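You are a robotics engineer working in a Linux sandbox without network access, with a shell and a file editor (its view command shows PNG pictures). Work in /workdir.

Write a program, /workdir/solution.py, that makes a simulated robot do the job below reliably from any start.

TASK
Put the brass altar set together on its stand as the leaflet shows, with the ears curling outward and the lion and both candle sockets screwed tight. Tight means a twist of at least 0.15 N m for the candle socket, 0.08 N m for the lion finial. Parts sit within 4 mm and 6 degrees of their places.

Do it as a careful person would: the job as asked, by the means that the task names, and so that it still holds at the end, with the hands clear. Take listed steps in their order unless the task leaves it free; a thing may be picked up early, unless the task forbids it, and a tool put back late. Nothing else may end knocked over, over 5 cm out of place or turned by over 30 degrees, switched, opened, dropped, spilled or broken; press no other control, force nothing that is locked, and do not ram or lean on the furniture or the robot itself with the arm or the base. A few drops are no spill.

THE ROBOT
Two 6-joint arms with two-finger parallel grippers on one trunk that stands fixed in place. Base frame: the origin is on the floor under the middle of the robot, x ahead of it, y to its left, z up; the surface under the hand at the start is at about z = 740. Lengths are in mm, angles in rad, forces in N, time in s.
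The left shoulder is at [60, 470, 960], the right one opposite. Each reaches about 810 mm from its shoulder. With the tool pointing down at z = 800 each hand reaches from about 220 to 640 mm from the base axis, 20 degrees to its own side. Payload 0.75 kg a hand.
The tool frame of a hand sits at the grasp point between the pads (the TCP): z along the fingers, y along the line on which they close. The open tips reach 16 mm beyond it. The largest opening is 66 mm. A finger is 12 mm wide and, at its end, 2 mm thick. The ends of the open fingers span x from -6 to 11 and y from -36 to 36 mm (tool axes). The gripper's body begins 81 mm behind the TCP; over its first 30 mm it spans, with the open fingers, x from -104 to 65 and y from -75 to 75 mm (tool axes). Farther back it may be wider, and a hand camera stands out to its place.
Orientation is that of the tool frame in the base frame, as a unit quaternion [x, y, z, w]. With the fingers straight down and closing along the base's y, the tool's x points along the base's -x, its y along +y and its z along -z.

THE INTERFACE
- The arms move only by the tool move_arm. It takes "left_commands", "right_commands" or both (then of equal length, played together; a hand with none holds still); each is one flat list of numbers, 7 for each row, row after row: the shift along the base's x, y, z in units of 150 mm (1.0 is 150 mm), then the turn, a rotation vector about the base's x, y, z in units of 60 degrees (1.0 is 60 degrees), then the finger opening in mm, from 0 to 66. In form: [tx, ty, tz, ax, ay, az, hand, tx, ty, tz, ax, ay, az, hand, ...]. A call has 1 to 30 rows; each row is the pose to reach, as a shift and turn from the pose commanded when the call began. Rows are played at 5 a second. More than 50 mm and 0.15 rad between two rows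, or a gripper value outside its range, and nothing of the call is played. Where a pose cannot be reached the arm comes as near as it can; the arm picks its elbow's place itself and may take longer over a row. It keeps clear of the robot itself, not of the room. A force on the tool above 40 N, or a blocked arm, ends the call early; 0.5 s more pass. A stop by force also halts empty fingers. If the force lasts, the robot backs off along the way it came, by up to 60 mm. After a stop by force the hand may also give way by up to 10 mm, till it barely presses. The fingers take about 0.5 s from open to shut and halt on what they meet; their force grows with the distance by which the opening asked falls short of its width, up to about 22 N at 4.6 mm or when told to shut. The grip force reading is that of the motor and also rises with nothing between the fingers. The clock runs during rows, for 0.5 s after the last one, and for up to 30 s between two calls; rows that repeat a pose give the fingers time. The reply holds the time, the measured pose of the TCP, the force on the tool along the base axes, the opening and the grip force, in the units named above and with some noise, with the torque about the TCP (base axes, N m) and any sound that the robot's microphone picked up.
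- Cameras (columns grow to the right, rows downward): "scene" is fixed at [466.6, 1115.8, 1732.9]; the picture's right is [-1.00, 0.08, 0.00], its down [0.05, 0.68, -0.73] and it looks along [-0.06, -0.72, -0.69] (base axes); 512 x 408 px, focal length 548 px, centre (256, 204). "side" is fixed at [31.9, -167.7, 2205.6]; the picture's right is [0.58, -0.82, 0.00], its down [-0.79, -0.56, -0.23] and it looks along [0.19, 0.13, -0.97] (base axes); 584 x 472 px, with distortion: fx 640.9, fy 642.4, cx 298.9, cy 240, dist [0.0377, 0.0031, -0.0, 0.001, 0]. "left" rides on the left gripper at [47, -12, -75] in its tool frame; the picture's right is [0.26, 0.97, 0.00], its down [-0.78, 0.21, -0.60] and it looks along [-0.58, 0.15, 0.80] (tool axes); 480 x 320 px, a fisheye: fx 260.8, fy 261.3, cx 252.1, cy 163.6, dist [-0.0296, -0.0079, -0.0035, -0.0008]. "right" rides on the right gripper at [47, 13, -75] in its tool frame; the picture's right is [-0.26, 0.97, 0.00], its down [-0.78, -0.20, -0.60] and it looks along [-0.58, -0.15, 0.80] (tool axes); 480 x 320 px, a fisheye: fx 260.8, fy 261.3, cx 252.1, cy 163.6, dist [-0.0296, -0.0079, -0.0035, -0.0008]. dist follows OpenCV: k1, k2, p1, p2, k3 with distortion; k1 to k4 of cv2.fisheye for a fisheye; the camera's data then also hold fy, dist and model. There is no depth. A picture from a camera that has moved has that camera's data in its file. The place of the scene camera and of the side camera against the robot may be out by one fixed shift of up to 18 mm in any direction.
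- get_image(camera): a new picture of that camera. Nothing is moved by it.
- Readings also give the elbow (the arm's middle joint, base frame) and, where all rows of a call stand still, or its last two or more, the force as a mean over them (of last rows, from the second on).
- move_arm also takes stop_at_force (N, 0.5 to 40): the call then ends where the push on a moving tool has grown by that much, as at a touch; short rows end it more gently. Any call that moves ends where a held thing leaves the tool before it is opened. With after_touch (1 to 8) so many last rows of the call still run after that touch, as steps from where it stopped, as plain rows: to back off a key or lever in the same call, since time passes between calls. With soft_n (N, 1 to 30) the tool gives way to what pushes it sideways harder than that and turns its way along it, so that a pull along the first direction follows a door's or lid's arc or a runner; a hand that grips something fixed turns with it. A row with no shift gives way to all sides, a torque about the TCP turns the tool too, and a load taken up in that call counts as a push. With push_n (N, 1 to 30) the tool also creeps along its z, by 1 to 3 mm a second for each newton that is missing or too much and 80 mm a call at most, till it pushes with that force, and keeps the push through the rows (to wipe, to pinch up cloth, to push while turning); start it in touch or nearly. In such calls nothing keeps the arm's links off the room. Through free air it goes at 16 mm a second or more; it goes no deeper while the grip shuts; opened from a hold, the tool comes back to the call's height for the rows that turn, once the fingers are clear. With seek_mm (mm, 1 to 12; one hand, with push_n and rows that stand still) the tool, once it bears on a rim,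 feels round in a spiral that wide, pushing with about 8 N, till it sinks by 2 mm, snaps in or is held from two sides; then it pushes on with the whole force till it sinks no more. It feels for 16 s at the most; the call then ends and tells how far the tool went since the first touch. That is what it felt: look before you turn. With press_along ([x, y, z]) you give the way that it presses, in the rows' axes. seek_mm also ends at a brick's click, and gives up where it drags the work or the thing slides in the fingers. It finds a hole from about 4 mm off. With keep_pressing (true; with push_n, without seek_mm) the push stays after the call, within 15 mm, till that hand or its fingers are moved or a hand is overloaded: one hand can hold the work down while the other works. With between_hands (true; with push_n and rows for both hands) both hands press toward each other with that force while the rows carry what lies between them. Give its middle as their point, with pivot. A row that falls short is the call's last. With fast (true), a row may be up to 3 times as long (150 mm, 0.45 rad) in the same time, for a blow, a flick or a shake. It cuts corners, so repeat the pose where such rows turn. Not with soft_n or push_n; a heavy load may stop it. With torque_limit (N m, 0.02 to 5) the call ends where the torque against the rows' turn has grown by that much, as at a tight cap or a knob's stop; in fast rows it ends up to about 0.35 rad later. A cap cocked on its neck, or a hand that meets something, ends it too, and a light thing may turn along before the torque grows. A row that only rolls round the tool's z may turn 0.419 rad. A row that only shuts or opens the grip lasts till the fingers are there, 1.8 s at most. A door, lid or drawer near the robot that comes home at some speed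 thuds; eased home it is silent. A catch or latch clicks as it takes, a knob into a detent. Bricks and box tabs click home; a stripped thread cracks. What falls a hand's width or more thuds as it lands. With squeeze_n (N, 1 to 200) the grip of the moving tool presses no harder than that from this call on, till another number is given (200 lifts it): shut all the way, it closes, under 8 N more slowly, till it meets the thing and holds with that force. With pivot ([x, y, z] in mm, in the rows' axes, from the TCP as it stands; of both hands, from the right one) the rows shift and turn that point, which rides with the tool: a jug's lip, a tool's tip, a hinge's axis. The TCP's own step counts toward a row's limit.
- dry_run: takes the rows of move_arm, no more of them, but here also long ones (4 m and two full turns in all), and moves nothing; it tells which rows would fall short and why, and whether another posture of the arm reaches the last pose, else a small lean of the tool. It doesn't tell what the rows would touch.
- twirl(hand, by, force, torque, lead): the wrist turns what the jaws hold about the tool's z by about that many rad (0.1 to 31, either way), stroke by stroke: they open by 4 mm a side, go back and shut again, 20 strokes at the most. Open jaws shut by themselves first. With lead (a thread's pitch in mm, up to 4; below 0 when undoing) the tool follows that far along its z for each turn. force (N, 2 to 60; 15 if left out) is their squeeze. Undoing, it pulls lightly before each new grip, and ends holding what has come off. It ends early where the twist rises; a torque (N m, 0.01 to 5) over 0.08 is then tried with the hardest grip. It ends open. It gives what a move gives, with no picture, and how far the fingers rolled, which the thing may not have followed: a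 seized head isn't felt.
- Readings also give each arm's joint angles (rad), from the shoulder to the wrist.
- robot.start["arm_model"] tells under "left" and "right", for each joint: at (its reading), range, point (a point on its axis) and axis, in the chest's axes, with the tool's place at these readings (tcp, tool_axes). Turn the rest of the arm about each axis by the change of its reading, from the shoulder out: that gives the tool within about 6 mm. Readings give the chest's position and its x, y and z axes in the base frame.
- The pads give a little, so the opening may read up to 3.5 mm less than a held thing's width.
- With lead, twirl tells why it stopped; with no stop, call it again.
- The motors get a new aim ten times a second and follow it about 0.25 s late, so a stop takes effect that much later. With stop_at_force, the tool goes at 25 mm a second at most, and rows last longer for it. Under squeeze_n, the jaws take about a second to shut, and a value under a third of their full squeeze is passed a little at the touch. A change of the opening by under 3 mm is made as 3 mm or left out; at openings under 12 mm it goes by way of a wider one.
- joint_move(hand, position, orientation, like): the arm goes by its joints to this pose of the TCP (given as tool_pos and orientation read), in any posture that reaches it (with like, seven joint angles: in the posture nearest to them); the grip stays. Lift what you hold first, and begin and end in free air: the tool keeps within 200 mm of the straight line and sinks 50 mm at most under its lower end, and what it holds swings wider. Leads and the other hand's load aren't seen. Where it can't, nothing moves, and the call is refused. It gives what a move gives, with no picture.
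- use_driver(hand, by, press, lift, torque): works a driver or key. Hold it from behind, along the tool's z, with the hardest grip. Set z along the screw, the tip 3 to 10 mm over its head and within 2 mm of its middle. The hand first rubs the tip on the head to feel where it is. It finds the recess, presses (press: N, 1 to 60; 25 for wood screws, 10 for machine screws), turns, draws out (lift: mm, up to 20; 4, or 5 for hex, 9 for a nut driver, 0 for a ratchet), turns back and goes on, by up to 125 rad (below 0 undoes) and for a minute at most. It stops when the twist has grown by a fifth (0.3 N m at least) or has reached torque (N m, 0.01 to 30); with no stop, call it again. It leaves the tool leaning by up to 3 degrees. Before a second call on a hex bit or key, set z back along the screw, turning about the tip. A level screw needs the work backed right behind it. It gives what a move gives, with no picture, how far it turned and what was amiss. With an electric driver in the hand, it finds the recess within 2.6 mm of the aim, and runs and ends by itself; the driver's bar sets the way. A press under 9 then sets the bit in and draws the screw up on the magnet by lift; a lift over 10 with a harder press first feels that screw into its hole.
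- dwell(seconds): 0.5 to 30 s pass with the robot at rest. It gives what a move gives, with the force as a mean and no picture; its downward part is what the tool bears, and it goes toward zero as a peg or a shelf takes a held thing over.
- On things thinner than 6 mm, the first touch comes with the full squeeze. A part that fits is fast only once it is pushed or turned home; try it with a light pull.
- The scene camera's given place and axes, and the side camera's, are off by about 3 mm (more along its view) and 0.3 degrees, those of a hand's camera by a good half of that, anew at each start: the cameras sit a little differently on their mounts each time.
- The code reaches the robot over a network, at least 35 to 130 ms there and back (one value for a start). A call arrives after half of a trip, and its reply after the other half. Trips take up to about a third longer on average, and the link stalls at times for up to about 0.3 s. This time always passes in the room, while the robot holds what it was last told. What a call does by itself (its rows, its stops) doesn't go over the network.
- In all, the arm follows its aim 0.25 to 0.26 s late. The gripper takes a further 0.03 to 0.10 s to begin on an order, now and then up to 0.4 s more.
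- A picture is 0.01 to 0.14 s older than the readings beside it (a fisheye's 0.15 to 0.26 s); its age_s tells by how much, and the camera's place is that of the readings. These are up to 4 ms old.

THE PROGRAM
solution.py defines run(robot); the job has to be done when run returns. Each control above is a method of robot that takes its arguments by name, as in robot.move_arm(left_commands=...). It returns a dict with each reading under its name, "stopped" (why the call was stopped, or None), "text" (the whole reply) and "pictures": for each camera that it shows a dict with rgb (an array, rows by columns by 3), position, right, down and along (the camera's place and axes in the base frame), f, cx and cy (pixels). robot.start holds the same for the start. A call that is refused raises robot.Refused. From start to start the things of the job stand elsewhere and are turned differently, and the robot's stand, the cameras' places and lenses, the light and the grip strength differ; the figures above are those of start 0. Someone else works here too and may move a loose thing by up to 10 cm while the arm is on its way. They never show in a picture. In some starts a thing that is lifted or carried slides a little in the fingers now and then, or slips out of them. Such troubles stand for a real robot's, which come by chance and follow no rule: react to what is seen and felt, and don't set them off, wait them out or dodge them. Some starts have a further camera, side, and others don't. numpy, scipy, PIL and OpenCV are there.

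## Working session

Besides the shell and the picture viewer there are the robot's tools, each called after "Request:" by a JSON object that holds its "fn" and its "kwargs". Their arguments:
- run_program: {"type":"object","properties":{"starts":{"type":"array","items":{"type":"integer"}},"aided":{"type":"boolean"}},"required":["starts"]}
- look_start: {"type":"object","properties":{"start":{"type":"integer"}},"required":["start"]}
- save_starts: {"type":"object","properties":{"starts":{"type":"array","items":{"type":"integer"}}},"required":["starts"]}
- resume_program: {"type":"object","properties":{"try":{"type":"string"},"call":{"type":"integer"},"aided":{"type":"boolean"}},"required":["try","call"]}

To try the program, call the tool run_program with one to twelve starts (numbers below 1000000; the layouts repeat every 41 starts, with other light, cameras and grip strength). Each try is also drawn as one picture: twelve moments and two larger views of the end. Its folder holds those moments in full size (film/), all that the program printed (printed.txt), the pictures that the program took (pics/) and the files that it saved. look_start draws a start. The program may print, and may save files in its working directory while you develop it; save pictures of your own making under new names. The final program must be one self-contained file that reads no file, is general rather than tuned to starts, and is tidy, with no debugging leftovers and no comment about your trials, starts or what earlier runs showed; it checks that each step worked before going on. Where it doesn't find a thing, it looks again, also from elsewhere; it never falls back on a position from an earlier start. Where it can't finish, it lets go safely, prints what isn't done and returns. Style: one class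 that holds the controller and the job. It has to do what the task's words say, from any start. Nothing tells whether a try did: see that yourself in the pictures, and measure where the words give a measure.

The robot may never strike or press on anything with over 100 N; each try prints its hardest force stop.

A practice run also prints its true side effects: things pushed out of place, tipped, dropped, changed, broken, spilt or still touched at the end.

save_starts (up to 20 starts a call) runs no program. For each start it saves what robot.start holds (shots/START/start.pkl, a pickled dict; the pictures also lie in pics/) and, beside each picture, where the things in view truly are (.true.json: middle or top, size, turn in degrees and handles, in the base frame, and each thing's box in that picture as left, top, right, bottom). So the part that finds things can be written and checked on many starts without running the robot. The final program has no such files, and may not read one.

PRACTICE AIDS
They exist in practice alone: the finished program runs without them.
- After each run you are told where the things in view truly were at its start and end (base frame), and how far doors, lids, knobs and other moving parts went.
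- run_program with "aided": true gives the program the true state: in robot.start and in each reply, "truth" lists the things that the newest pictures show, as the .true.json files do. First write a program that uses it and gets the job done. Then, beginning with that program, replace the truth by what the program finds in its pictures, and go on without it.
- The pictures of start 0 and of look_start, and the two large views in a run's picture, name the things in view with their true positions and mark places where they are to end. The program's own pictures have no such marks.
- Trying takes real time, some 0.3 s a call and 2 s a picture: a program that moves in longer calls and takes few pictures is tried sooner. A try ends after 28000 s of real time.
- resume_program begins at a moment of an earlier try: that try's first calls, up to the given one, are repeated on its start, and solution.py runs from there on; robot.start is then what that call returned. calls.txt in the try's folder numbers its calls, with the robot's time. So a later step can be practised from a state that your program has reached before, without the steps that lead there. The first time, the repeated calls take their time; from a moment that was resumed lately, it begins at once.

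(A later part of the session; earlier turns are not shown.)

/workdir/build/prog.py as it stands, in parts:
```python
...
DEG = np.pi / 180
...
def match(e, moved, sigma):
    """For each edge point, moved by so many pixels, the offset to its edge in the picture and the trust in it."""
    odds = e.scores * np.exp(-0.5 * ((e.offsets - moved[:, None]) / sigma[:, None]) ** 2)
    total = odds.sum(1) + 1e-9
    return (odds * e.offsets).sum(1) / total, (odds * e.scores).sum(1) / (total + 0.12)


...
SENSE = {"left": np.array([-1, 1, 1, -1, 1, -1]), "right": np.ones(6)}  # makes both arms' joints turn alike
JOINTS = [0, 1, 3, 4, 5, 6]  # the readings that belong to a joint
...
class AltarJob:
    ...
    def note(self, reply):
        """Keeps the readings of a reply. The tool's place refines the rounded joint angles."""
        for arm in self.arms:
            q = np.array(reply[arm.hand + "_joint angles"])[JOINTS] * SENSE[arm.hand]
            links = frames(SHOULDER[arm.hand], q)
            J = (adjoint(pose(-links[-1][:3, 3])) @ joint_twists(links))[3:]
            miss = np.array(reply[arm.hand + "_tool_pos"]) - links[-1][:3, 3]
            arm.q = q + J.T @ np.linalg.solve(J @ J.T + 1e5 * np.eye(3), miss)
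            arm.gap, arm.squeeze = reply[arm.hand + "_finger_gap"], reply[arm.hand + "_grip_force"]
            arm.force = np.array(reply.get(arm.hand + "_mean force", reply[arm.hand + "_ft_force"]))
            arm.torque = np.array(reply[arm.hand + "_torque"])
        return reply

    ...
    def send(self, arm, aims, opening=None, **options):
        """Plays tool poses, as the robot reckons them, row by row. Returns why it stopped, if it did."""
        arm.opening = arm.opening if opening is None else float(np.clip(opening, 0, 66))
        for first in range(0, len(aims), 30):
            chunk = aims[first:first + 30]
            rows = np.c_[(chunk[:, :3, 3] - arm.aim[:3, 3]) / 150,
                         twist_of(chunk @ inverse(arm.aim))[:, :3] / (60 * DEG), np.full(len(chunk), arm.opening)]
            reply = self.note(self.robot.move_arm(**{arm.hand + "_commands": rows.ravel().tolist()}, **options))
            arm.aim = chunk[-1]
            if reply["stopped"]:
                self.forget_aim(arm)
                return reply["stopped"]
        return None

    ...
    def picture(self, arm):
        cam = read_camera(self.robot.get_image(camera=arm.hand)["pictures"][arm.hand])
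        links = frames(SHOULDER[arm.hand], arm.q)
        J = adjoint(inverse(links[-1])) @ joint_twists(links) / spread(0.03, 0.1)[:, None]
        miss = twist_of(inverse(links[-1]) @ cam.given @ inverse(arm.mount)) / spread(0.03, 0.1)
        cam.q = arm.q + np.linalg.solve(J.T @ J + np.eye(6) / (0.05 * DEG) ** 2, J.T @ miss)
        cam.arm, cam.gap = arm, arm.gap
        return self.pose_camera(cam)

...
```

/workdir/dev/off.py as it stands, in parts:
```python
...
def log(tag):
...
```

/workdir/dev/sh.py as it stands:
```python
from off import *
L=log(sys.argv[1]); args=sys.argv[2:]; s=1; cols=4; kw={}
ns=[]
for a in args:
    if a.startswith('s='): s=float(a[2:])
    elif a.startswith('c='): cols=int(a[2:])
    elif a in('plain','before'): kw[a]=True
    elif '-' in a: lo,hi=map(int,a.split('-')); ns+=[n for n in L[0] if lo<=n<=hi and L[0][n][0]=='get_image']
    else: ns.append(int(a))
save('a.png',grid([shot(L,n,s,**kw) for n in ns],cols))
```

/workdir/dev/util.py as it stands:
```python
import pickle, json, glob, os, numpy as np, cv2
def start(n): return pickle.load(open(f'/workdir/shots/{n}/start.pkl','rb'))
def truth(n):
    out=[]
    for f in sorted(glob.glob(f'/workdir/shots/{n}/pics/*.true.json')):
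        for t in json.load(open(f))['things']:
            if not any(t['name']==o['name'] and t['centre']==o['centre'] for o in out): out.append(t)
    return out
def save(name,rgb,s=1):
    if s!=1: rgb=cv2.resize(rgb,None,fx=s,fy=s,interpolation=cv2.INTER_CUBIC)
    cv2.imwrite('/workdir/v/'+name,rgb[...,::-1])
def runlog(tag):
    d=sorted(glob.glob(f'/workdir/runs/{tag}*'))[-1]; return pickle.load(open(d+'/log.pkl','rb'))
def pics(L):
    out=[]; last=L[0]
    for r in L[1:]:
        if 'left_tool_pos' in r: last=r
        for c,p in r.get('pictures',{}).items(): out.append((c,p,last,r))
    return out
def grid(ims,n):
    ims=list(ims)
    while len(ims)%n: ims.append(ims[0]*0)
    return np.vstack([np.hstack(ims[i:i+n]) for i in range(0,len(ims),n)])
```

View /workdir/v/b.png

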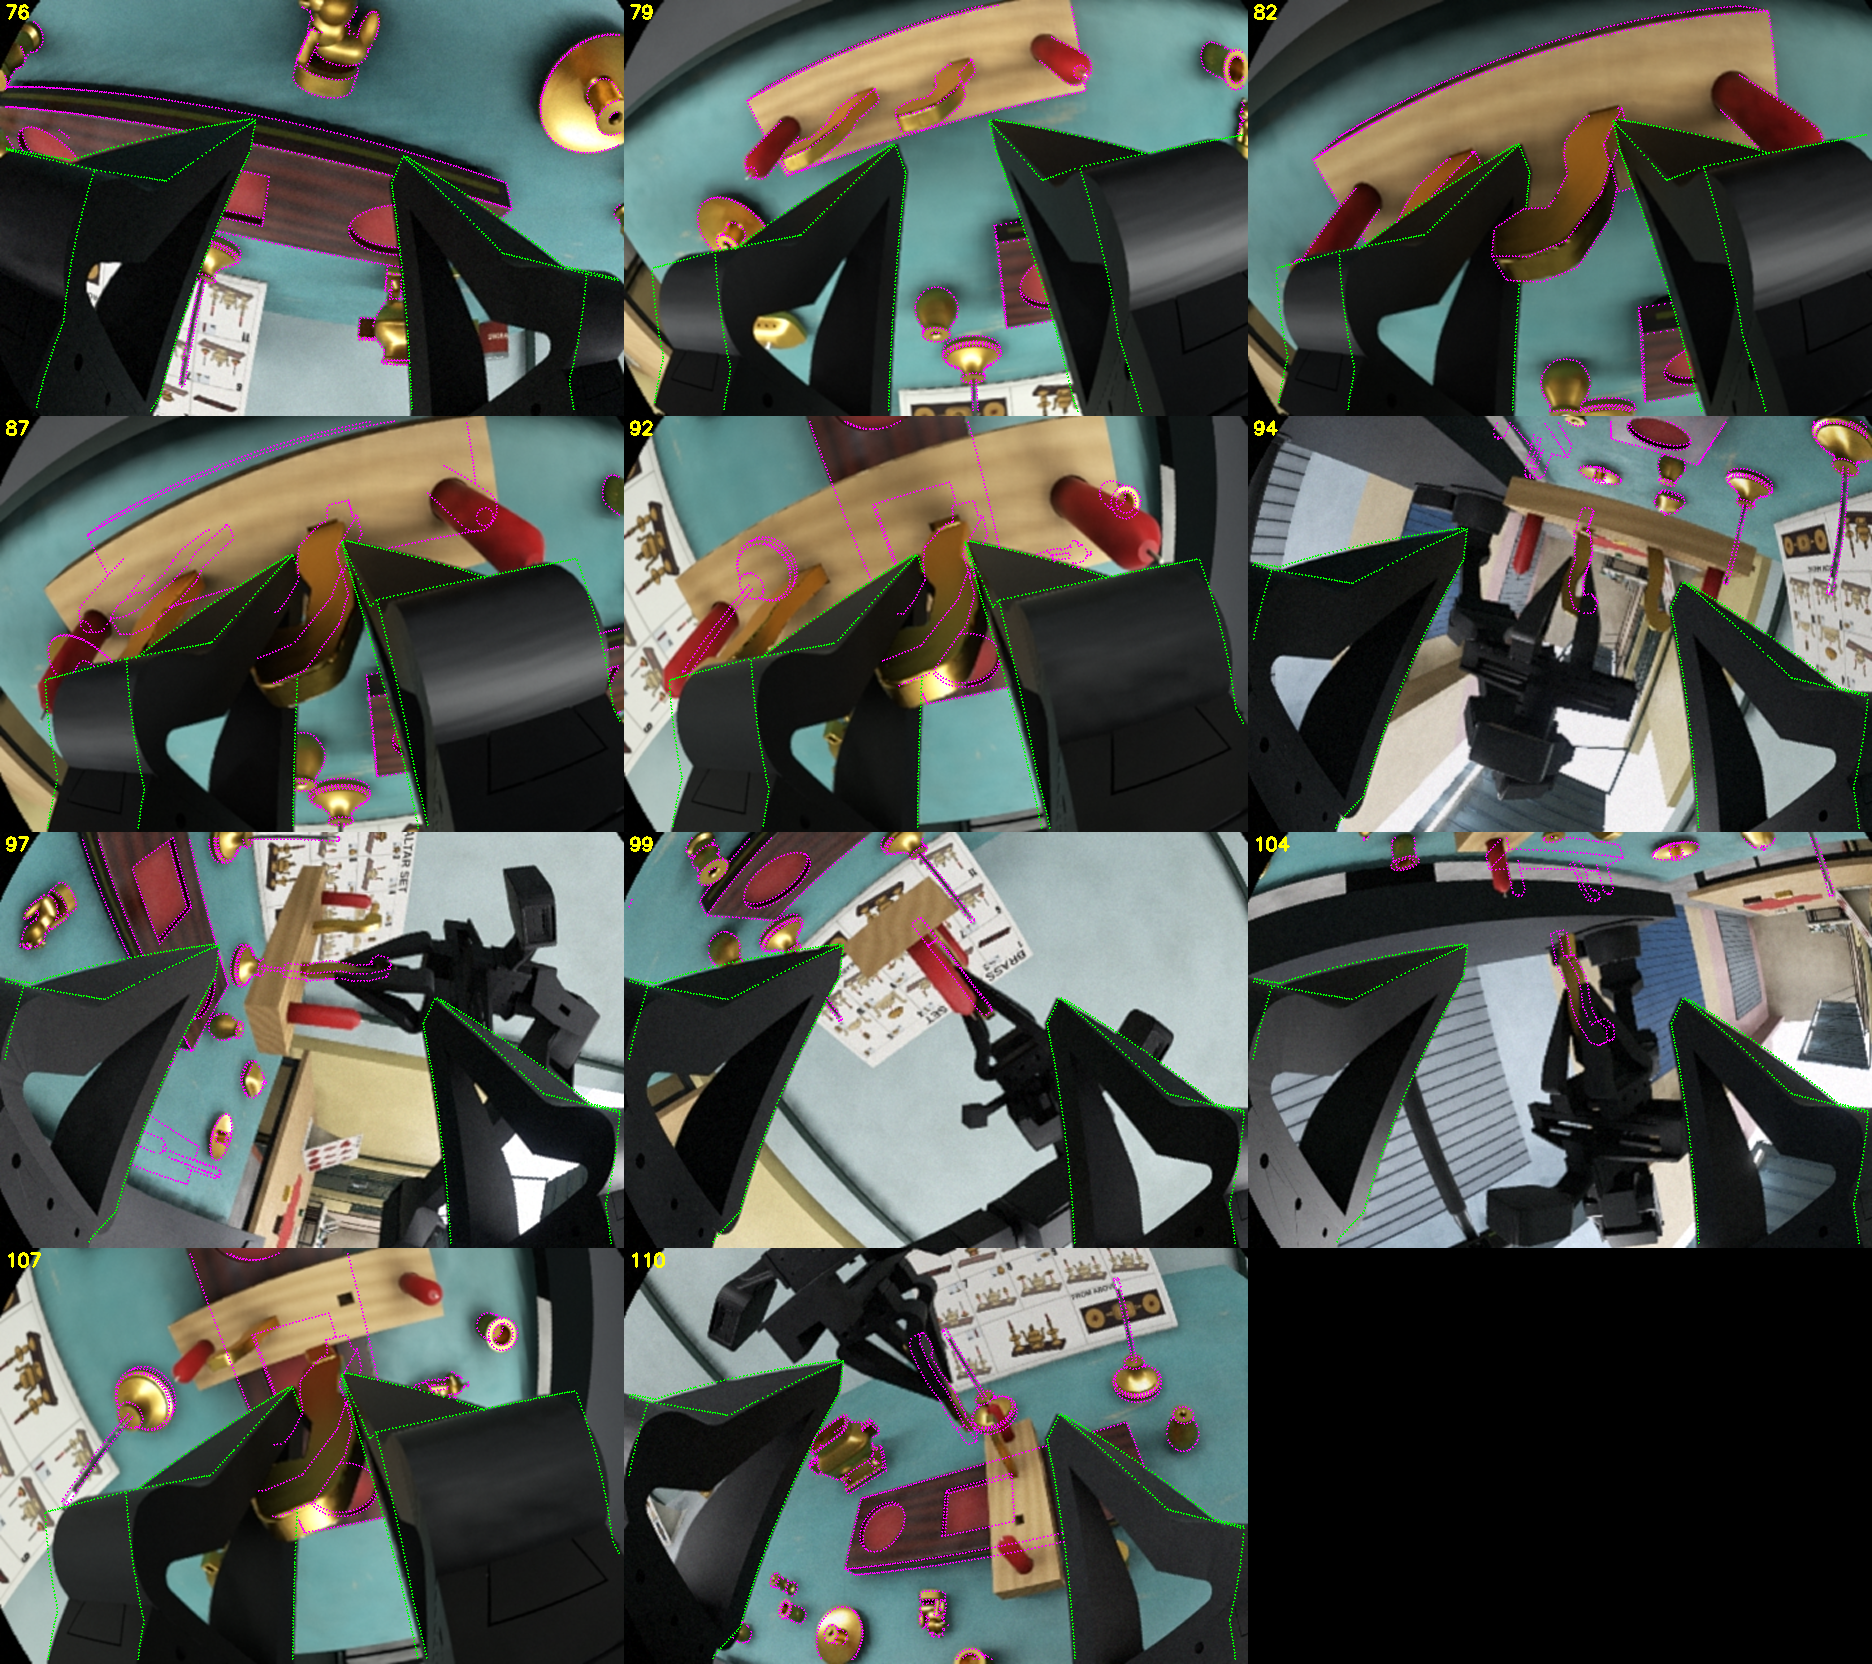

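View /workdir/v/a.png

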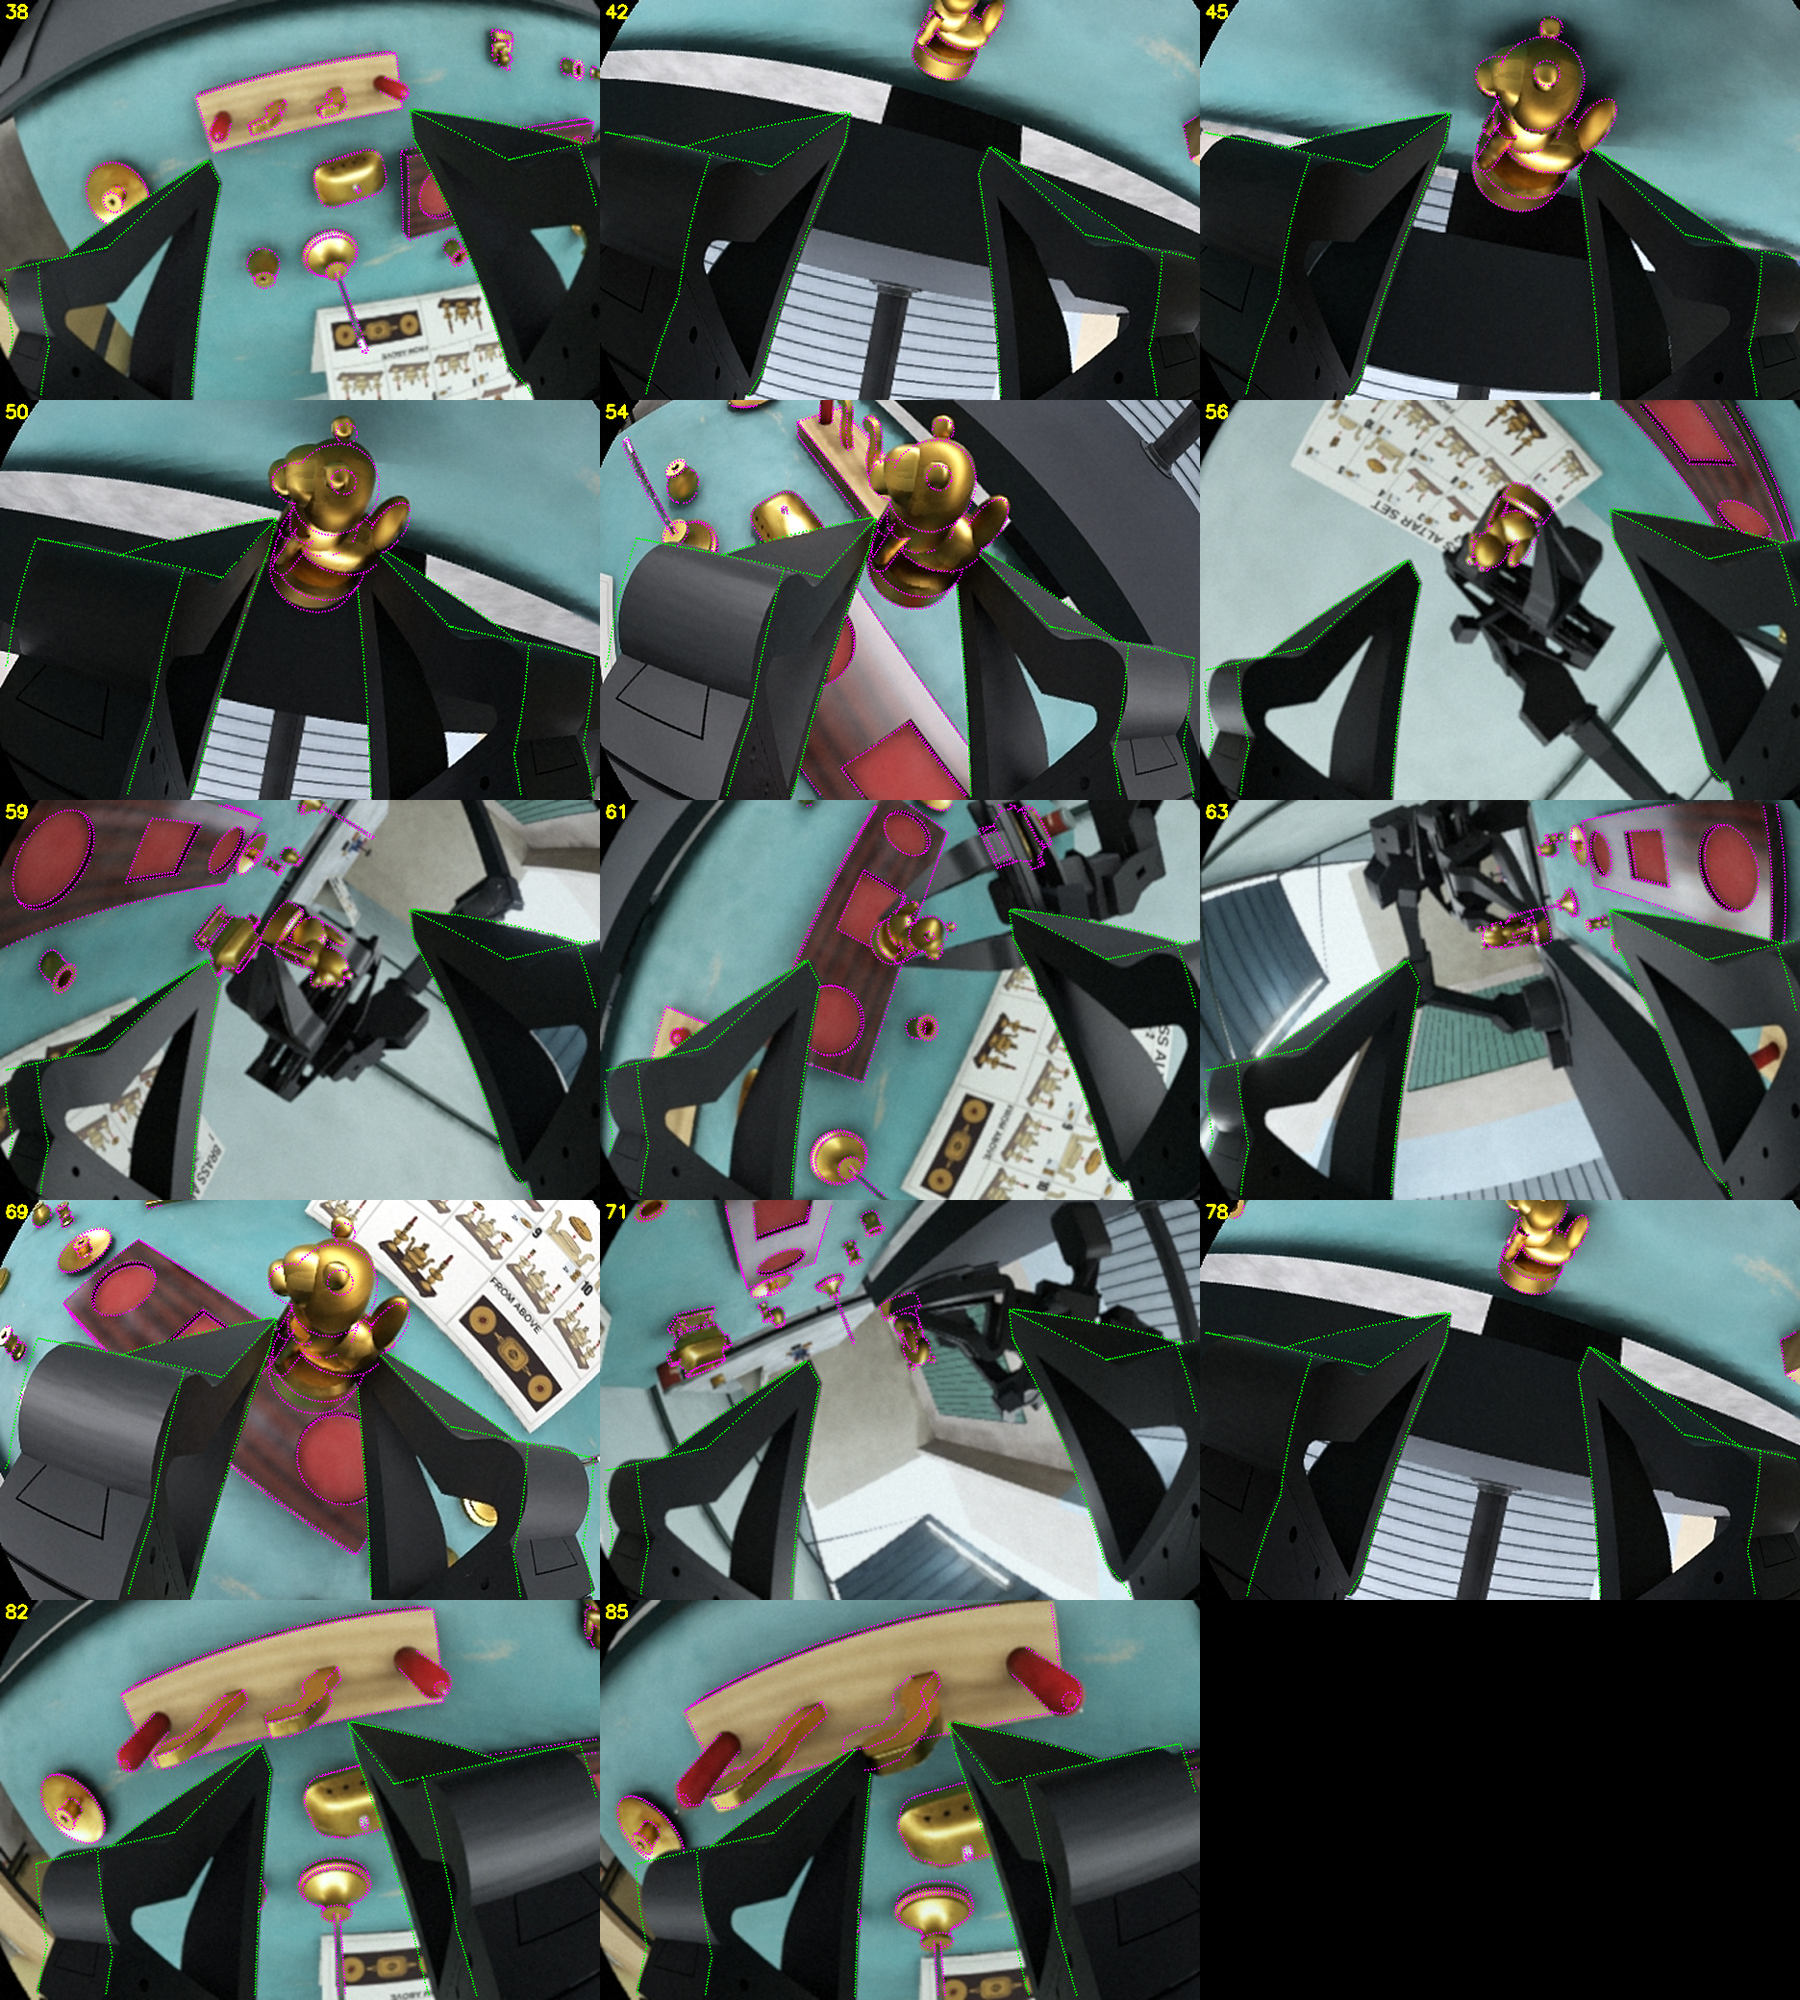

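```bash
cd /workdir/dev && export OMP_NUM_THREADS=1
cat > t1.py <<'E'
from off import *
calls,seen=log('013_start19')
for n in (86,88,89,90,91,99,100,101,102,103):
    name,k,r=calls[n]
    if name=='get_image': continue
    h=k.get('hand') or [x for x in k if 'commands' in x][0].split('_')[0]
    print(n,name,h,len(k.get(h+'_commands',[]))//7,(np.array(r[h+'_joint angles'])[JOINTS]*SENSE[h]/DEG).round(0),r['stopped'],r['text'][:200].replace('\n',' | '), (np.array(k['like'])[JOINTS]*SENSE[h]/DEG).round(0) if 'like' in k else '')
E
python t1.py; grep -n "" ../runs/013_start19/printed.txt | head -30
```

```text
86 move_arm right 7 [ 60.  14. 117.   4.  46.  56.] None clock: 218.4 | left_tool_pos: [195.5, 492.2, 1113.5] | left_orientation: [-0.086, 0.993, -0.005, 0.078] | left_ft_force: [0.5, -0.6, 0.9] | left_torque: [0.02, 0.02, 0.05] | left_finger_gap: 44.0 | left_grip_forc 
88 move_arm right 30 [ 47.  15.  17.  14. 113. -16.] None clock: 224.6 | left_tool_pos: [195.4, 492.2, 1113.4] | left_orientation: [-0.087, 0.993, -0.005, 0.078] | left_ft_force: [0.8, -0.5, -0.2] | left_torque: [0.0, 0.0, 0.02] | left_finger_gap: 44.0 | left_grip_force 
89 move_arm right 14 [ 52.  20.  62.   9.  87. -31.] None clock: 228.0 | left_tool_pos: [195.4, 492.4, 1113.3] | left_orientation: [-0.087, 0.993, -0.005, 0.078] | left_ft_force: [1.0, -0.6, -0.1] | left_torque: [0.03, 0.03, 0.06] | left_finger_gap: 44.0 | left_grip_for 
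90 joint_move right 0 [ 53.  54.  20.   6. 106. -34.] None clock: 229.8 | left_tool_pos: [195.4, 492.4, 1113.3] | left_orientation: [-0.087, 0.993, -0.005, 0.078] | left_ft_force: [1.1, -1.6, 0.4] | left_torque: [0.04, -0.03, 0.03] | left_finger_gap: 44.0 | left_grip_for [ 54.  57.  11.   5. 110. -34.]
91 move_arm right 3 [ 54.  58.  13.   5. 109. -34.] None clock: 231.0 | left_tool_pos: [195.4, 492.4, 1113.3] | left_orientation: [-0.087, 0.993, -0.005, 0.078] | left_ft_force: [0.2, -1.2, 0.2] | left_mean force: [0.37, -0.54, 0.29] | left_torque: [0.08, -0.01, 0.04 
100 move_arm left 30 [-29.  28.  19. -25. 124.  77.] None clock: 257.4 | left_tool_pos: [404.0, 200.1, 1214.6] | left_orientation: [0.856, 0.483, -0.125, 0.133] | left_ft_force: [-0.5, 1.6, -1.8] | left_torque: [0.06, 0.0, 0.09] | left_finger_gap: 65.9 | left_grip_force 
101 move_arm left 21 [-26.  29.  15. -30. 125.  84.] None clock: 258.5 | left_tool_pos: [409.7, 209.4, 1224.5] | left_orientation: [0.884, 0.415, -0.132, 0.169] | left_ft_force: [-2.5, 0.5, -1.7] | left_torque: [-0.08, -0.1, 0.13] | left_finger_gap: 65.9 | left_grip_for 
102 joint_move left 0 [-22.  58.  37. -63. 103. 133.] None clock: 260.0 | left_tool_pos: [490.3, 107.4, 958.1] | left_orientation: [0.829, 0.145, -0.402, 0.36] | left_ft_force: [0.8, -0.5, 0.5] | left_torque: [0.1, 0.05, -0.02] | left_finger_gap: 65.9 | left_grip_force:  [-22.  58.  36. -64. 102. 134.]
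103 move_arm left 3 [-22.  58.  37. -64. 102. 134.] None clock: 261.2 | left_tool_pos: [492.1, 108.4, 960.6] | left_orientation: [0.826, 0.145, -0.403, 0.367] | left_ft_force: [-0.7, -0.1, -2.5] | left_mean force: [-1.29, -0.43, -2.32] | left_torque: [0.09, -0.04, 0. 
1:stand True
2:== 38 t=62 cpu=22 studied
3:lion 0.9855439003236468 left 32
4:[38] travel spare -0.49547359492162
5:[41] pick 35 fit 0.7204868154158216 off [ 1.43 -1.    0.02  0.62  4.99 -6.11]
6:[44] pick 0 fit 0.5935230866540164 off [-0.   -0.11  0.84  1.97  2.19  0.97]
7:[47] gap 27.8 of 27.6 force 29.8 moved [-0.02  0.04 -0.06  0.07  0.15  0.08]
8:[49] held fit 0.6321315623023404 in hand [ 0.2   1.51  1.51 -0.07  2.16  0.07] gap 27.8
9:== 49 t=103 cpu=23 held lion
10:[54] view lion [ 0.36  0.93 -0.06] 167.0 0.5373450529637143
11:[57] view lion [-0.45  0.89 -0.01] 187.0 0.4423000660938532
12:[60] view lion [-0.3   0.55 -0.78] 185.0 0.6883909119203238
13:[63] view lion [ 0.55  0.25 -0.8 ] 199.0 0.7778546712802769
14:[69] view lion [ 0.93 -0.36 -0.11] 241.0 0.46461251167133505
15:== 69 t=171 cpu=25 viewed lion
16:ear 0.6306651296623745 right 64
17:[76] travel spare -0.22914912763701878
18:[79] pick 35 fit 0.8451612903225806 off [-0.4  -1.46 -0.01  0.41 -1.78 -1.7 ]
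19:[82] pick 0 fit 0.569747899159664 off [ 0.21  0.21  1.38  2.65 -4.96  1.23]
20:[85] gap 14.6 of 12 force 30.0 moved [-0.27 -0.37 -0.41 -1.15  3.36 -1.48]
21:[87] held fit 0.10615095353209779 in hand [-1.47 -0.4  -0.44  0.26 -1.95 -1.  ] gap 14.6
22:== 87 t=218 cpu=26 held ear
23:[87] travel spare -0.39250833630038073
24:[94] view ear [-0.12 -0.99 -0.08] 281.0 0.2068449197860963
25:[97] view ear [ 0.73 -0.66 -0.16] 275.0 0.37015250544662304
26:[99] view ear [ 1.   -0.09 -0.01] 240.0 0.12948575656677766
27:[99] travel spare -25.368161306409093
28:[104] view ear [-0.71 -0.7  -0.04] 243.0 0.20019607843137255
29:[104] travel spare -0.16241827578215862
30:[105] travel spare -0.5699550544235166
```

```bash
cd /workdir/dev && export OMP_NUM_THREADS=1 && cat > t1.py <<'E'
from off import *
import re
for tag in ('013_start19','013_start12','013_start2'):
  calls,seen=log(tag)
  for n,(name,k,r) in calls.items():
    if name!='move_arm': continue
    extra=[l for l in r['text'].split('\n') if not re.match(r'(left|right)_|clock|chest',l)]
    if extra or r['stopped']: print(tag,n,r['stopped'],extra)
print(calls[40][2].keys())
E
python t1.py | cut -c1-600
```

```text
013_start19 1 None ["right joints allow a turn about the tool's z of: [2.967, -2.967]"]
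013_start19 2 None ["left joints allow a turn about the tool's z of: [2.793, -3.316]"]
013_start19 4 None ["left joints allow a turn about the tool's z of: [2.793, -3.142]"]
013_start19 6 None ["left joints allow a turn about the tool's z of: [1.92, -4.189]"]
013_start19 8 None ["left joints allow a turn about the tool's z of: [1.92, -4.189]"]
013_start19 10 None ["left joints allow a turn about the tool's z of: [1.92, -4.014]"]
013_start19 12 None ["left joints allow a turn about the tool's z of: [1.92, -4.014]"]
013_start19 14 None ["left joints allow a turn about the tool's z of: [3.84, -2.094]"]
013_start19 16 None ["left joints allow a turn about the tool's z of: [4.014, -1.92]"]
013_start19 18 None ["left joints allow a turn about the tool's z of: [3.665, -2.443]"]
013_start19 20 None ["left joints allow a turn about the tool's z of: [2.967, -2.967]"]
013_start19 21 None ["right joints allow a turn about the tool's z of: [3.316, -2.793]"]
013_start19 23 None ["right joints allow a turn about the tool's z of: [3.142, -2.793]"]
013_start19 25 None ["right joints allow a turn about the tool's z of: [4.189, -1.92]"]
013_start19 27 None ["right joints allow a turn about the tool's z of: [4.189, -1.92]"]
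013_start19 29 None ["right joints allow a turn about the tool's z of: [4.014, -1.92]"]
013_start19 31 None ["right joints allow a turn about the tool's z of: [4.014, -1.92]"]
013_start19 33 None ["right joints allow a turn about the tool's z of: [2.094, -3.84]"]
013_start19 35 None ["right joints allow a turn about the tool's z of: [1.92, -4.014]"]
013_start19 37 None ["right joints allow a turn about the tool's z of: [2.443, -3.665]"]
013_start19 39 None ["right joints allow a turn about the tool's z of: [2.967, -2.967]"]
013_start19 40 None ["left joints allow a turn about the tool's z of: [4.538, -1.571]"]
013_start19 42 None ["left joints allow a turn about the tool's z of: [2.443, -1.396]"]
013_start19 43 None ["left joints allow a turn about the tool's z of: [2.443, -1.396]"]
013_start19 45 None ["left joints allow a turn about the tool's z of: [2.443, -1.396]"]
013_start19 46 None ["left joints allow a turn about the tool's z of: [2.443, -1.396]"]
013_start19 47 None ["left joints allow a turn about the tool's z of: [2.443, -1.396]"]
013_start19 48 None ["left joints allow a turn about the tool's z of: [4.538, -1.396]"]
013_start19 50 None ["left joints allow a turn about the tool's z of: [4.189, -1.745]"]
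013_start19 51 None ["left joints allow a turn about the tool's z of: [4.189, -1.745]"]
013_start19 53 None ["right joints allow a turn about the tool's z of: [1.745, -4.363]"]
013_start19 55 None ["right joints allow a turn about the tool's z of: [3.84, -2.269]"]
013_start19 56 None ["right joints allow a turn about the tool's z of: [4.189, -1.745]"]
013_start19 58 None ["right joints allow a turn about the tool's z of: [4.712, -1.222]"]
013_start19 59 None ["right joints allow a turn about the tool's z of: [4.712, -1.222]"]
013_start19 61 None ["right joints allow a turn about the tool's z of: [1.396, -4.538]"]
013_start19 62 None ["right joints allow a turn about the tool's z of: [0.698, -5.236]"]
013_start19 64 None ["right joints allow a turn about the tool's z of: [2.967, -2.967]"]
013_start19 65 None ["left joints allow a turn about the tool's z of: [2.793, -3.316]"]
013_start19 66 None ["left joints allow a turn about the tool's z of: [1.571, -4.363]"]
013_start19 68 None ["right joints allow a turn about the tool's z of: [5.061, -0.873]"]
013_start19 70 None ["right joints allow a turn about the tool's z of: [2.967, -2.967]"]
013_start19 71 None ["left joints allow a turn about the tool's z of: [3.84, -2.094]"]
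013_start19 72 None ["left joints allow a turn about the tool's z of: [4.538, -1.396]"]
013_start19 73 None ["left joints allow a turn about the tool's z of: [2.443, -1.396]"]
013_start19 74 None ["left joints allow a turn about the tool's z of: [2.443, -1.396]"]
013_start19 75 None ["left joints allow a turn about the tool's z of: [4.538, -1.396]"]
013_start19 77 None ["left joints allow a turn about the tool's z of: [2.967, -2.967]"]
013_start19 78 None ["right joints allow a turn about the tool's z of: [1.92, -4.014]"]
013_start19 80 None ["right joints allow a turn about the tool's z of: [2.094, -4.014]"]
013_start19 81 None ["right joints allow a turn about the tool's z of: [2.094, -4.014]"]
013_start19 83 None ["right joints allow a turn about the tool's z of: [2.094, -4.014]"]
013_start19 84 None ["right joints allow a turn about the tool's z of: [2.094, -4.014]"]
013_start19 85 None ["right joints allow a turn about the tool's z of: [2.094, -4.014]"]
013_start19 86 None ["right joints allow a turn about the tool's z of: [2.094, -4.014]"]
013_start19 88 None ['right hand out of reach, approached as far as the arm can: row 25 (row 25: the arm is stretched; short by 9.0 mm and 0.035 rad)', "right joints allow a turn about the tool's z of: [3.316, -2.793]"]
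013_start19 89 None ["right joints allow a turn about the tool's z of: [3.491, -2.443]"]
013_start19 91 None ["right joints allow a turn about the tool's z of: [3.665, -2.443]"]
013_start19 93 None ["left joints allow a turn about the tool's z of: [0.873, -5.061]"]
013_start19 95 None ["left joints allow a turn about the tool's z of: [2.967, -3.142]"]
013_start19 96 None ["left joints allow a turn about the tool's z of: [3.665, -2.269]"]
013_start19 98 None ["left joints allow a turn about the tool's z of: [4.014, -1.92]"]
013_start19 100 None ["left joints allow a turn about the tool's z of: [1.571, -4.363]", 'heard: thud']
013_start19 101 None ['left hand out of reach, approached as far as the arm can: row 2 (row 2: joint 5 at its end (1 is at the shoulder); short by 7.0 mm and 0.052 rad)', "left joints allow a turn about the tool's z of: [1.571, -4.538]"]
013_start19 103 None ["left joints allow a turn about the tool's z of: [0.698, -5.236]"]
013_start19 105 None ["left joints allow a turn about the tool's z of: [2.967, -2.967]"]
013_start19 106 None ["right joints allow a turn about the tool's z of: [3.665, -2.443]"]
013_start19 108 None ["left joints allow a turn about the tool's z of: [0.873, -5.061]"]
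013_start19 109 None ["left joints allow a turn about the tool's z of: [0.873, -5.061]"]
013_start19 111 None ["left joints allow a turn about the tool's z of: [2.443, -3.491]"]
013_start19 112 None ["left joints allow a turn about the tool's z of: [2.967, -2.967]"]
013_start19 113 None ["right joints allow a turn about the tool's z of: [2.269, -3.665]"]
013_start19 114 None ["right joints allow a turn about the tool's z of: [2.094, -4.014]"]
013_start19 115 None ["right joints allow a turn about the tool's z of: [2.094, -4.014]"]
013_start19 116 None ["right joints allow a turn about the tool's z of: [2.094, -4.014]"]
013_start19 117 None ["right joints allow a turn about the tool's z of: [2.094, -4.014]"]
013_start19 119 None ["right joints allow a turn about the tool's z of: [4.363, -1.571]"]
013_start19 121 None ["right joints allow a turn about the tool's z of: [4.363, -1.571]"]
013_start19 122 None ["right joints allow a turn about the tool's z of: [4.363, -1.571]"]
013_start19 124 None ["right joints allow a turn about the tool's z of: [4.363, -1.571]"]
013_start19 125 None ["right joints allow a turn about the tool's z of: [4.363, -1.571]"]
013_start19 127 None ["right joints allow a turn about the tool's z of: [5.411, -0.524]"]
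013_start19 128 None ["right joints allow a turn about the tool's z of: [5.411, -0.524]"]
013_start19 130 None ["left joints allow a turn about the tool's z of: [1.745, -4.189]"]
013_start19 132 None ["left joints allow a turn about the tool's z of: [3.316, -2.618]"]
013_start19 133 None ["left joints allow a turn about the tool's z of: [5.585, -0.349]"]
013_start19 134 None ["left joints allow a turn about the tool's z of: [5.585, -0.349]"]
013_start19 136 None ["left joints allow a turn about the tool's z of: [4.014, -1.92]"]
013_start19 137 None ["left joints allow a turn about the tool's z of: [4.014, -1.92]"]
013_start19 139 None ["left joints allow a turn about the tool's z of: [2.967, -2.967]"]
013_start19 140 None ["right joints allow a turn about the tool's z of: [4.363, -1.571]"]
013_start19 141 None ["right joints allow a turn about the tool's z of: [4.363, -1.571]"]
013_start19 142 None ["right joints allow a turn about the tool's z of: [4.363, -1.571]"]
013_start19 143 None ["right joints allow a turn about the tool's z of: [4.363, -1.571]"]
013_start19 144 None ["right joints allow a turn about the tool's z of: [4.363, -1.571]"]
013_start19 146 None ["right joints allow a turn about the tool's z of: [3.491, -2.443]"]
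013_start19 148 None ["right joints allow a turn about the tool's z of: [3.491, -2.443]"]
013_start19 149 None ["right joints allow a turn about the tool's z of: [3.491, -2.443]"]
013_start19 151 None ["right joints allow a turn about the tool's z of: [3.491, -2.443]"]
013_start19 152 None ["right joints allow a turn about the tool's z of: [3.491, -2.443]"]
013_start19 153 None ["right joints allow a turn about the tool's z of: [3.491, -2.443]"]
013_start12 1 None ["right joints allow a turn about the tool's z of: [2.967, -2.967]"]
013_start12 2 None ["left joints allow a turn about the tool's z of: [2.793, -3.316]"]
013_start12 4 None ["left joints allow a turn about the tool's z of: [2.793, -3.142]"]
013_start12 6 None ["left joints allow a turn about the tool's z of: [1.92, -4.189]"]
013_start12 8 None ["left joints allow a turn about the tool's z of: [1.92, -4.189]"]
013_start12 10 None ["left joints allow a turn about the tool's z of: [1.92, -4.014]"]
013_start12 12 None ["left joints allow a turn about the tool's z of: [1.92, -4.014]"]
013_start12 14 None ["left joints allow a turn about the tool's z of: [3.84, -2.269]"]
013_start12 16 None ["left joints allow a turn about the tool's z of: [4.014, -1.92]"]
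013_start12 18 None ["left joints allow a turn about the tool's z of: [3.665, -2.443]"]
013_start12 20 None ["left joints allow a turn about the tool's z of: [2.967, -2.967]"]
013_start12 21 None ["right joints allow a turn about the tool's z of: [3.316, -2.793]"]
013_start12 23 None ["right joints allow a turn about the tool's z of: [3.142, -2.793]"]
013_start12 25 None ["right joints allow a turn about the tool's z of: [4.189, -1.92]"]
013_start12 27 None ["right joints allow a turn about the tool's z of: [4.189, -1.92]"]
013_start12 29 None ["right joints allow a turn about the tool's z of: [4.014, -1.92]"]
013_start12 31 None ["right joints allow a turn about the tool's z of: [4.014, -1.92]"]
013_start12 33 None ["right joints allow a turn about the tool's z of: [2.094, -3.84]"]
013_start12 35 None ["right joints allow a turn about the tool's z of: [1.92, -4.014]"]
013_start12 37 None ["right joints allow a turn about the tool's z of: [2.443, -3.665]"]
013_start12 39 None ["right joints allow a turn about the tool's z of: [2.967, -2.967]"]
013_start12 40 None ["left joints allow a turn about the tool's z of: [0.698, -5.236]"]
013_start12 41 None ["left joints allow a turn about the tool's z of: [0.698, -5.236]"]
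013_start12 43 None ["left joints allow a turn about the tool's z of: [0.524, -5.411]"]
013_start12 44 None ["left joints allow a turn about the tool's z of: [0.524, -5.411]"]
013_start12 46 None ["left joints allow a turn about the tool's z of: [0.524, -5.411]"]
013_start12 47 None ["left joints allow a turn about the tool's z of: [0.524, -5.411]"]
013_start12 48 None ["left joints allow a turn about the tool's z of: [0.524, -5.411]"]
013_start12 49 None ["left joints allow a turn about the tool's z of: [0.698, -5.236]"]
013_start12 51 None ["left joints allow a turn about the tool's z of: [1.92, -4.014]"]
013_start12 52 None ["left joints allow a turn about the tool's z of: [4.014, -1.92]"]
013_start12 53 None ["left joints allow a turn about the tool's z of: [4.363, -1.571]"]
013_start12 55 None ["right joints allow a turn about the tool's z of: [1.92, -4.014]"]
013_start12 57 None ["right joints allow a turn about the tool's z of: [4.363, -1.571]"]
013_start12 58 None ["right joints allow a turn about the tool's z of: [4.538, -1.396]"]
013_start12 60 None ["right joints allow a turn about the tool's z of: [2.094, -4.014]"]
013_start12 62 None ["right joints allow a turn about the tool's z of: [0.698, -5.236]"]
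013_start12 64 None ["right joints allow a turn about the tool's z of: [2.967, -2.967]"]
013_start12 65 None ["right joints allow a turn about the tool's z of: [3.142, -2.967]"]
013_start12 66 None ["left joints allow a turn about the tool's z of: [3.491, -2.443]"]
013_start12 67 None ["left joints allow a turn about the tool's z of: [1.92, -4.189]"]
013_start12 68 None ["left joints allow a turn about the tool's z of: [1.571, -4.363]"]
013_start12 70 None ["right joints allow a turn about the tool's z of: [4.887, -1.047]"]
013_start12 72 None ["right joints allow a turn about the tool's z of: [2.967, -2.967]"]
013_start12 73 None ["left joints allow a turn about the tool's z of: [0.873, -5.061]"]
013_start12 74 None ["left joints allow a turn about the tool's z of: [0.698, -5.236]"]
013_start12 75 None ["left joints allow a turn about the tool's z of: [0.698, -5.411]"]
013_start12 76 None ["left joints allow a turn about the tool's z of: [0.698, -5.411]"]
013_start12 77 None ["left joints allow a turn about the tool's z of: [0.698, -5.236]"]
013_start12 79 None ["left joints allow a turn about the tool's z of: [2.269, -3.665]"]
013_start12 80 None ["left joints allow a turn about the tool's z of: [2.967, -2.967]"]
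013_start12 81 None ["right joints allow a turn about the tool's z of: [2.094, -3.84]"]
013_start12 83 stopped in row 7 (right hand): the force on the tool passed its limit at 48 N (the readings are from after the stop); the commanded pose is now the measured one ["right joints allow a turn about the tool's z of: [2.094, -3.84]", 'stops so far: 1, the hardest at 48 N', 'stopped in row 7 (right hand): the force on the tool passed its limit at 48 N (the readings are from after the stop); the commanded pose is now the measured one']
013_start12 84 stopped in row 5 (right hand): the force on the tool passed its limit at 46 N (the readings are from after the stop); the commanded pose is now the measured one ["right joints allow a turn about the tool's z of: [2.094, -3.84]", 'stops so far: 2, the hardest at 48 N', 'stopped in row 5 (right hand): the force on the tool passed its limit at 46 N (the readings are from after the stop); the commanded pose is now the measured one']
013_start12 86 None ["right joints allow a turn about the tool's z of: [2.094, -3.84]", 'stops so far: 2, the hardest at 48 N']
013_start12 87 None ["right joints allow a turn about the tool's z of: [2.094, -3.84]", 'stops so far: 2, the hardest at 48 N']
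013_start12 88 None ["right joints allow a turn about the tool's z of: [2.094, -3.84]", 'stops so far: 2, the hardest at 48 N']
013_start2 1 None ["right joints allow a turn about the tool's z of: [2.967, -2.967]"]
013_start2 2 None ["left joints allow a turn about the tool's z of: [2.793, -3.316]"]
013_start2 4 None ["left joints allow a turn about the tool's z of: [2.793, -3.142]"]
013_start2 6 None ["left joints allow a turn about the tool's z of: [1.92, -4.189]"]
013_start2 8 None ["left joints allow a turn about the tool's z of: [1.92, -4.189]"]
013_start2 10 None ["left joints allow a turn about the tool's z of: [1.92, -4.014]"]
013_start2 12 None ["left joints allow a turn about the tool's z of: [1.92, -4.014]"]
013_start2 14 None ["left joints allow a turn about the tool's z of: [3.84, -2.269]"]
013_start2 16 None ["left joints allow a turn about the tool's z of: [4.014, -1.92]"]
013_start2 18 None ["left joints allow a turn about the tool's z of: [3.665, -2.443]"]
013_start2 20 None ["left joints allow a turn about the tool's z of: [2.967, -2.967]"]
013_start2 21 None ["right joints allow a turn about the tool's z of: [3.316, -2.793]"]
013_start2 23 None ["right joints allow a turn about the tool's z of: [3.142, -2.793]"]
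013_start2 25 None ["right joints allow a turn about the tool's z of: [4.189, -1.92]"]
013_start2 27 None ["right joints allow a turn about the tool's z of: [4.189, -1.92]"]
013_start2 29 None ["right joints allow a turn about the tool's z of: [4.014, -1.92]"]
013_start2 31 None ["right joints allow a turn about the tool's z of: [4.014, -1.92]"]
013_start2 33 None ["right joints allow a turn about the tool's z of: [2.269, -3.84]"]
013_start2 35 None ["right joints allow a turn about the tool's z of: [1.92, -4.014]"]
013_start2 37 None ["right joints allow a turn about the tool's z of: [2.443, -3.665]"]
013_start2 39 None ["right joints allow a turn about the tool's z of: [2.967, -2.967]"]
013_start2 40 None ["left joints allow a turn about the tool's z of: [1.571, -4.538]"]
013_start2 42 None ["left joints allow a turn about the tool's z of: [1.396, -4.712]"]
013_start2 43 None ["left joints allow a turn about the tool's z of: [1.396, -4.712]"]
013_start2 45 None ["left joints allow a turn about the tool's z of: [1.396, -4.712]"]
013_start2 46 None ["left joints allow a turn about the tool's z of: [1.396, -4.712]"]
013_start2 47 None ["left joints allow a turn about the tool's z of: [1.396, -4.712]"]
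013_start2 48 None ["left joints allow a turn about the tool's z of: [1.571, -4.538]"]
013_start2 50 None ["left joints allow a turn about the tool's z of: [2.793, -3.142]"]
013_start2 51 None ["left joints allow a turn about the tool's z of: [4.189, -1.745]"]
013_start2 52 None ["left joints allow a turn about the tool's z of: [4.189, -1.745]"]
013_start2 54 None ["right joints allow a turn about the tool's z of: [4.887, -1.222]"]
013_start2 56 None ["right joints allow a turn about the tool's z of: [1.571, -4.363]"]
013_start2 57 None ["right joints allow a turn about the tool's z of: [1.047, -5.061]"]
013_start2 59 None ["right joints allow a turn about the tool's z of: [4.538, -1.396]"]
013_start2 60 None ["right joints allow a turn about the tool's z of: [5.411, -0.524]"]
013_start2 62 None ["right joints allow a turn about the tool's z of: [3.84, -2.094]"]
013_start2 64 None ["right joints allow a turn about the tool's z of: [2.967, -2.967]"]
013_start2 65 None ["left joints allow a turn about the tool's z of: [2.967, -2.967]"]
013_start2 66 None ["left joints allow a turn about the tool's z of: [1.745, -4.363]"]
013_start2 68 None ["right joints allow a turn about the tool's z of: [5.236, -0.698]"]
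013_start2 70 None ["right joints allow a turn about the tool's z of: [2.967, -2.967]"]
013_start2 71 None ["left joints allow a turn about the tool's z of: [1.745, -4.363]"]
013_start2 72 stopped in row 13 (left hand): the held thing left the tool; the commanded pose is now the measured one ["left joints allow a turn about the tool's z of: [1.571, -4.363]", 'heard: thud', 'stopped in row 13 (left hand): the held thing left the tool; the commanded pose is now the measured one']
013_start2 73 None ["left joints allow a turn about the tool's z of: [1.396, -4.712]"]
013_start2 74 None ["left joints allow a turn about the tool's z of: [1.396, -4.712]"]
013_start2 75 None ["left joints allow a turn about the tool's z of: [1.571, -4.538]"]
013_start2 77 None ["left joints allow a turn about the tool's z of: [2.967, -2.967]"]
013_start2 78 None ["right joints allow a turn about the tool's z of: [1.92, -4.014]"]
013_start2 80 None ["right joints allow a turn about the tool's z of: [1.92, -4.014]"]
013_start2 81 None ["right joints allow a turn about the tool's z of: [1.92, -4.014]"]
013_start2 83 None ["right joints allow a turn about the tool's z of: [1.92, -4.014]"]
013_start2 84 None ["right joints allow a turn about the tool's z of: [1.92, -4.014]"]
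013_start2 85 None ["right joints allow a turn about the tool's z of: [1.92, -4.014]"]
dict_keys(['stopped', 'text', 'clock', 'left_tool_pos', 'left_orientation', 'left_ft_force', 'left_torque', 'left_finger_gap', 'left_grip_force', 'left_joint angles', 'left_elbow', 'right_tool_pos', 'right_orientation', 'right_ft_force', 'right_torque', 'right_finger_gap', 'right_grip_force', 'right_joint angles', 'right_elbow', "left joints allow a turn about the tool's z of", 'chest position', 'chest axes', 'truth', 'pictures'])
```

```bash
cd /workdir/dev && export OMP_NUM_THREADS=1
cat > t1.py <<'E'
from off import *
calls,seen=log('013_start2')
for n in range(47,74):
    name,k,r=calls[n]
    if 'left_commands' in k: print(n,r['clock'],len(k['left_commands'])//7,r['left_tool_pos'],r['left_finger_gap'],r['left_grip_force'])
print([n for n in calls if calls[n][0]=='get_image'][18:])
E
python t1.py; python sh.py 013_start2 49 53 67 76 s=1 c=4
```

```text
47 99.0 3 [418.1, 320.5, 757.7] 28.2 33.2
48 101.0 7 [418.7, 319.4, 793.6] 28.2 32.9
50 107.9 30 [434.0, 92.4, 1034.5] 28.2 33.3
51 114.6 30 [365.9, -5.7, 905.6] 27.9 33.3
52 115.3 1 [365.8, -5.7, 905.5] 27.9 32.6
65 157.8 30 [441.2, 58.4, 925.4] 27.9 32.9
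66 164.4 30 [356.9, -24.0, 946.1] 27.9 33.2
71 183.4 30 [355.4, 325.8, 1057.7] 27.9 33.4
72 186.5 18 [410.7, 311.9, 878.9] 0.0 22.8
73 191.9 24 [415.2, 316.6, 769.2] 0.0 22.6
[41, 44, 49, 53, 55, 58, 61, 63, 67, 69, 76, 79, 82]
```

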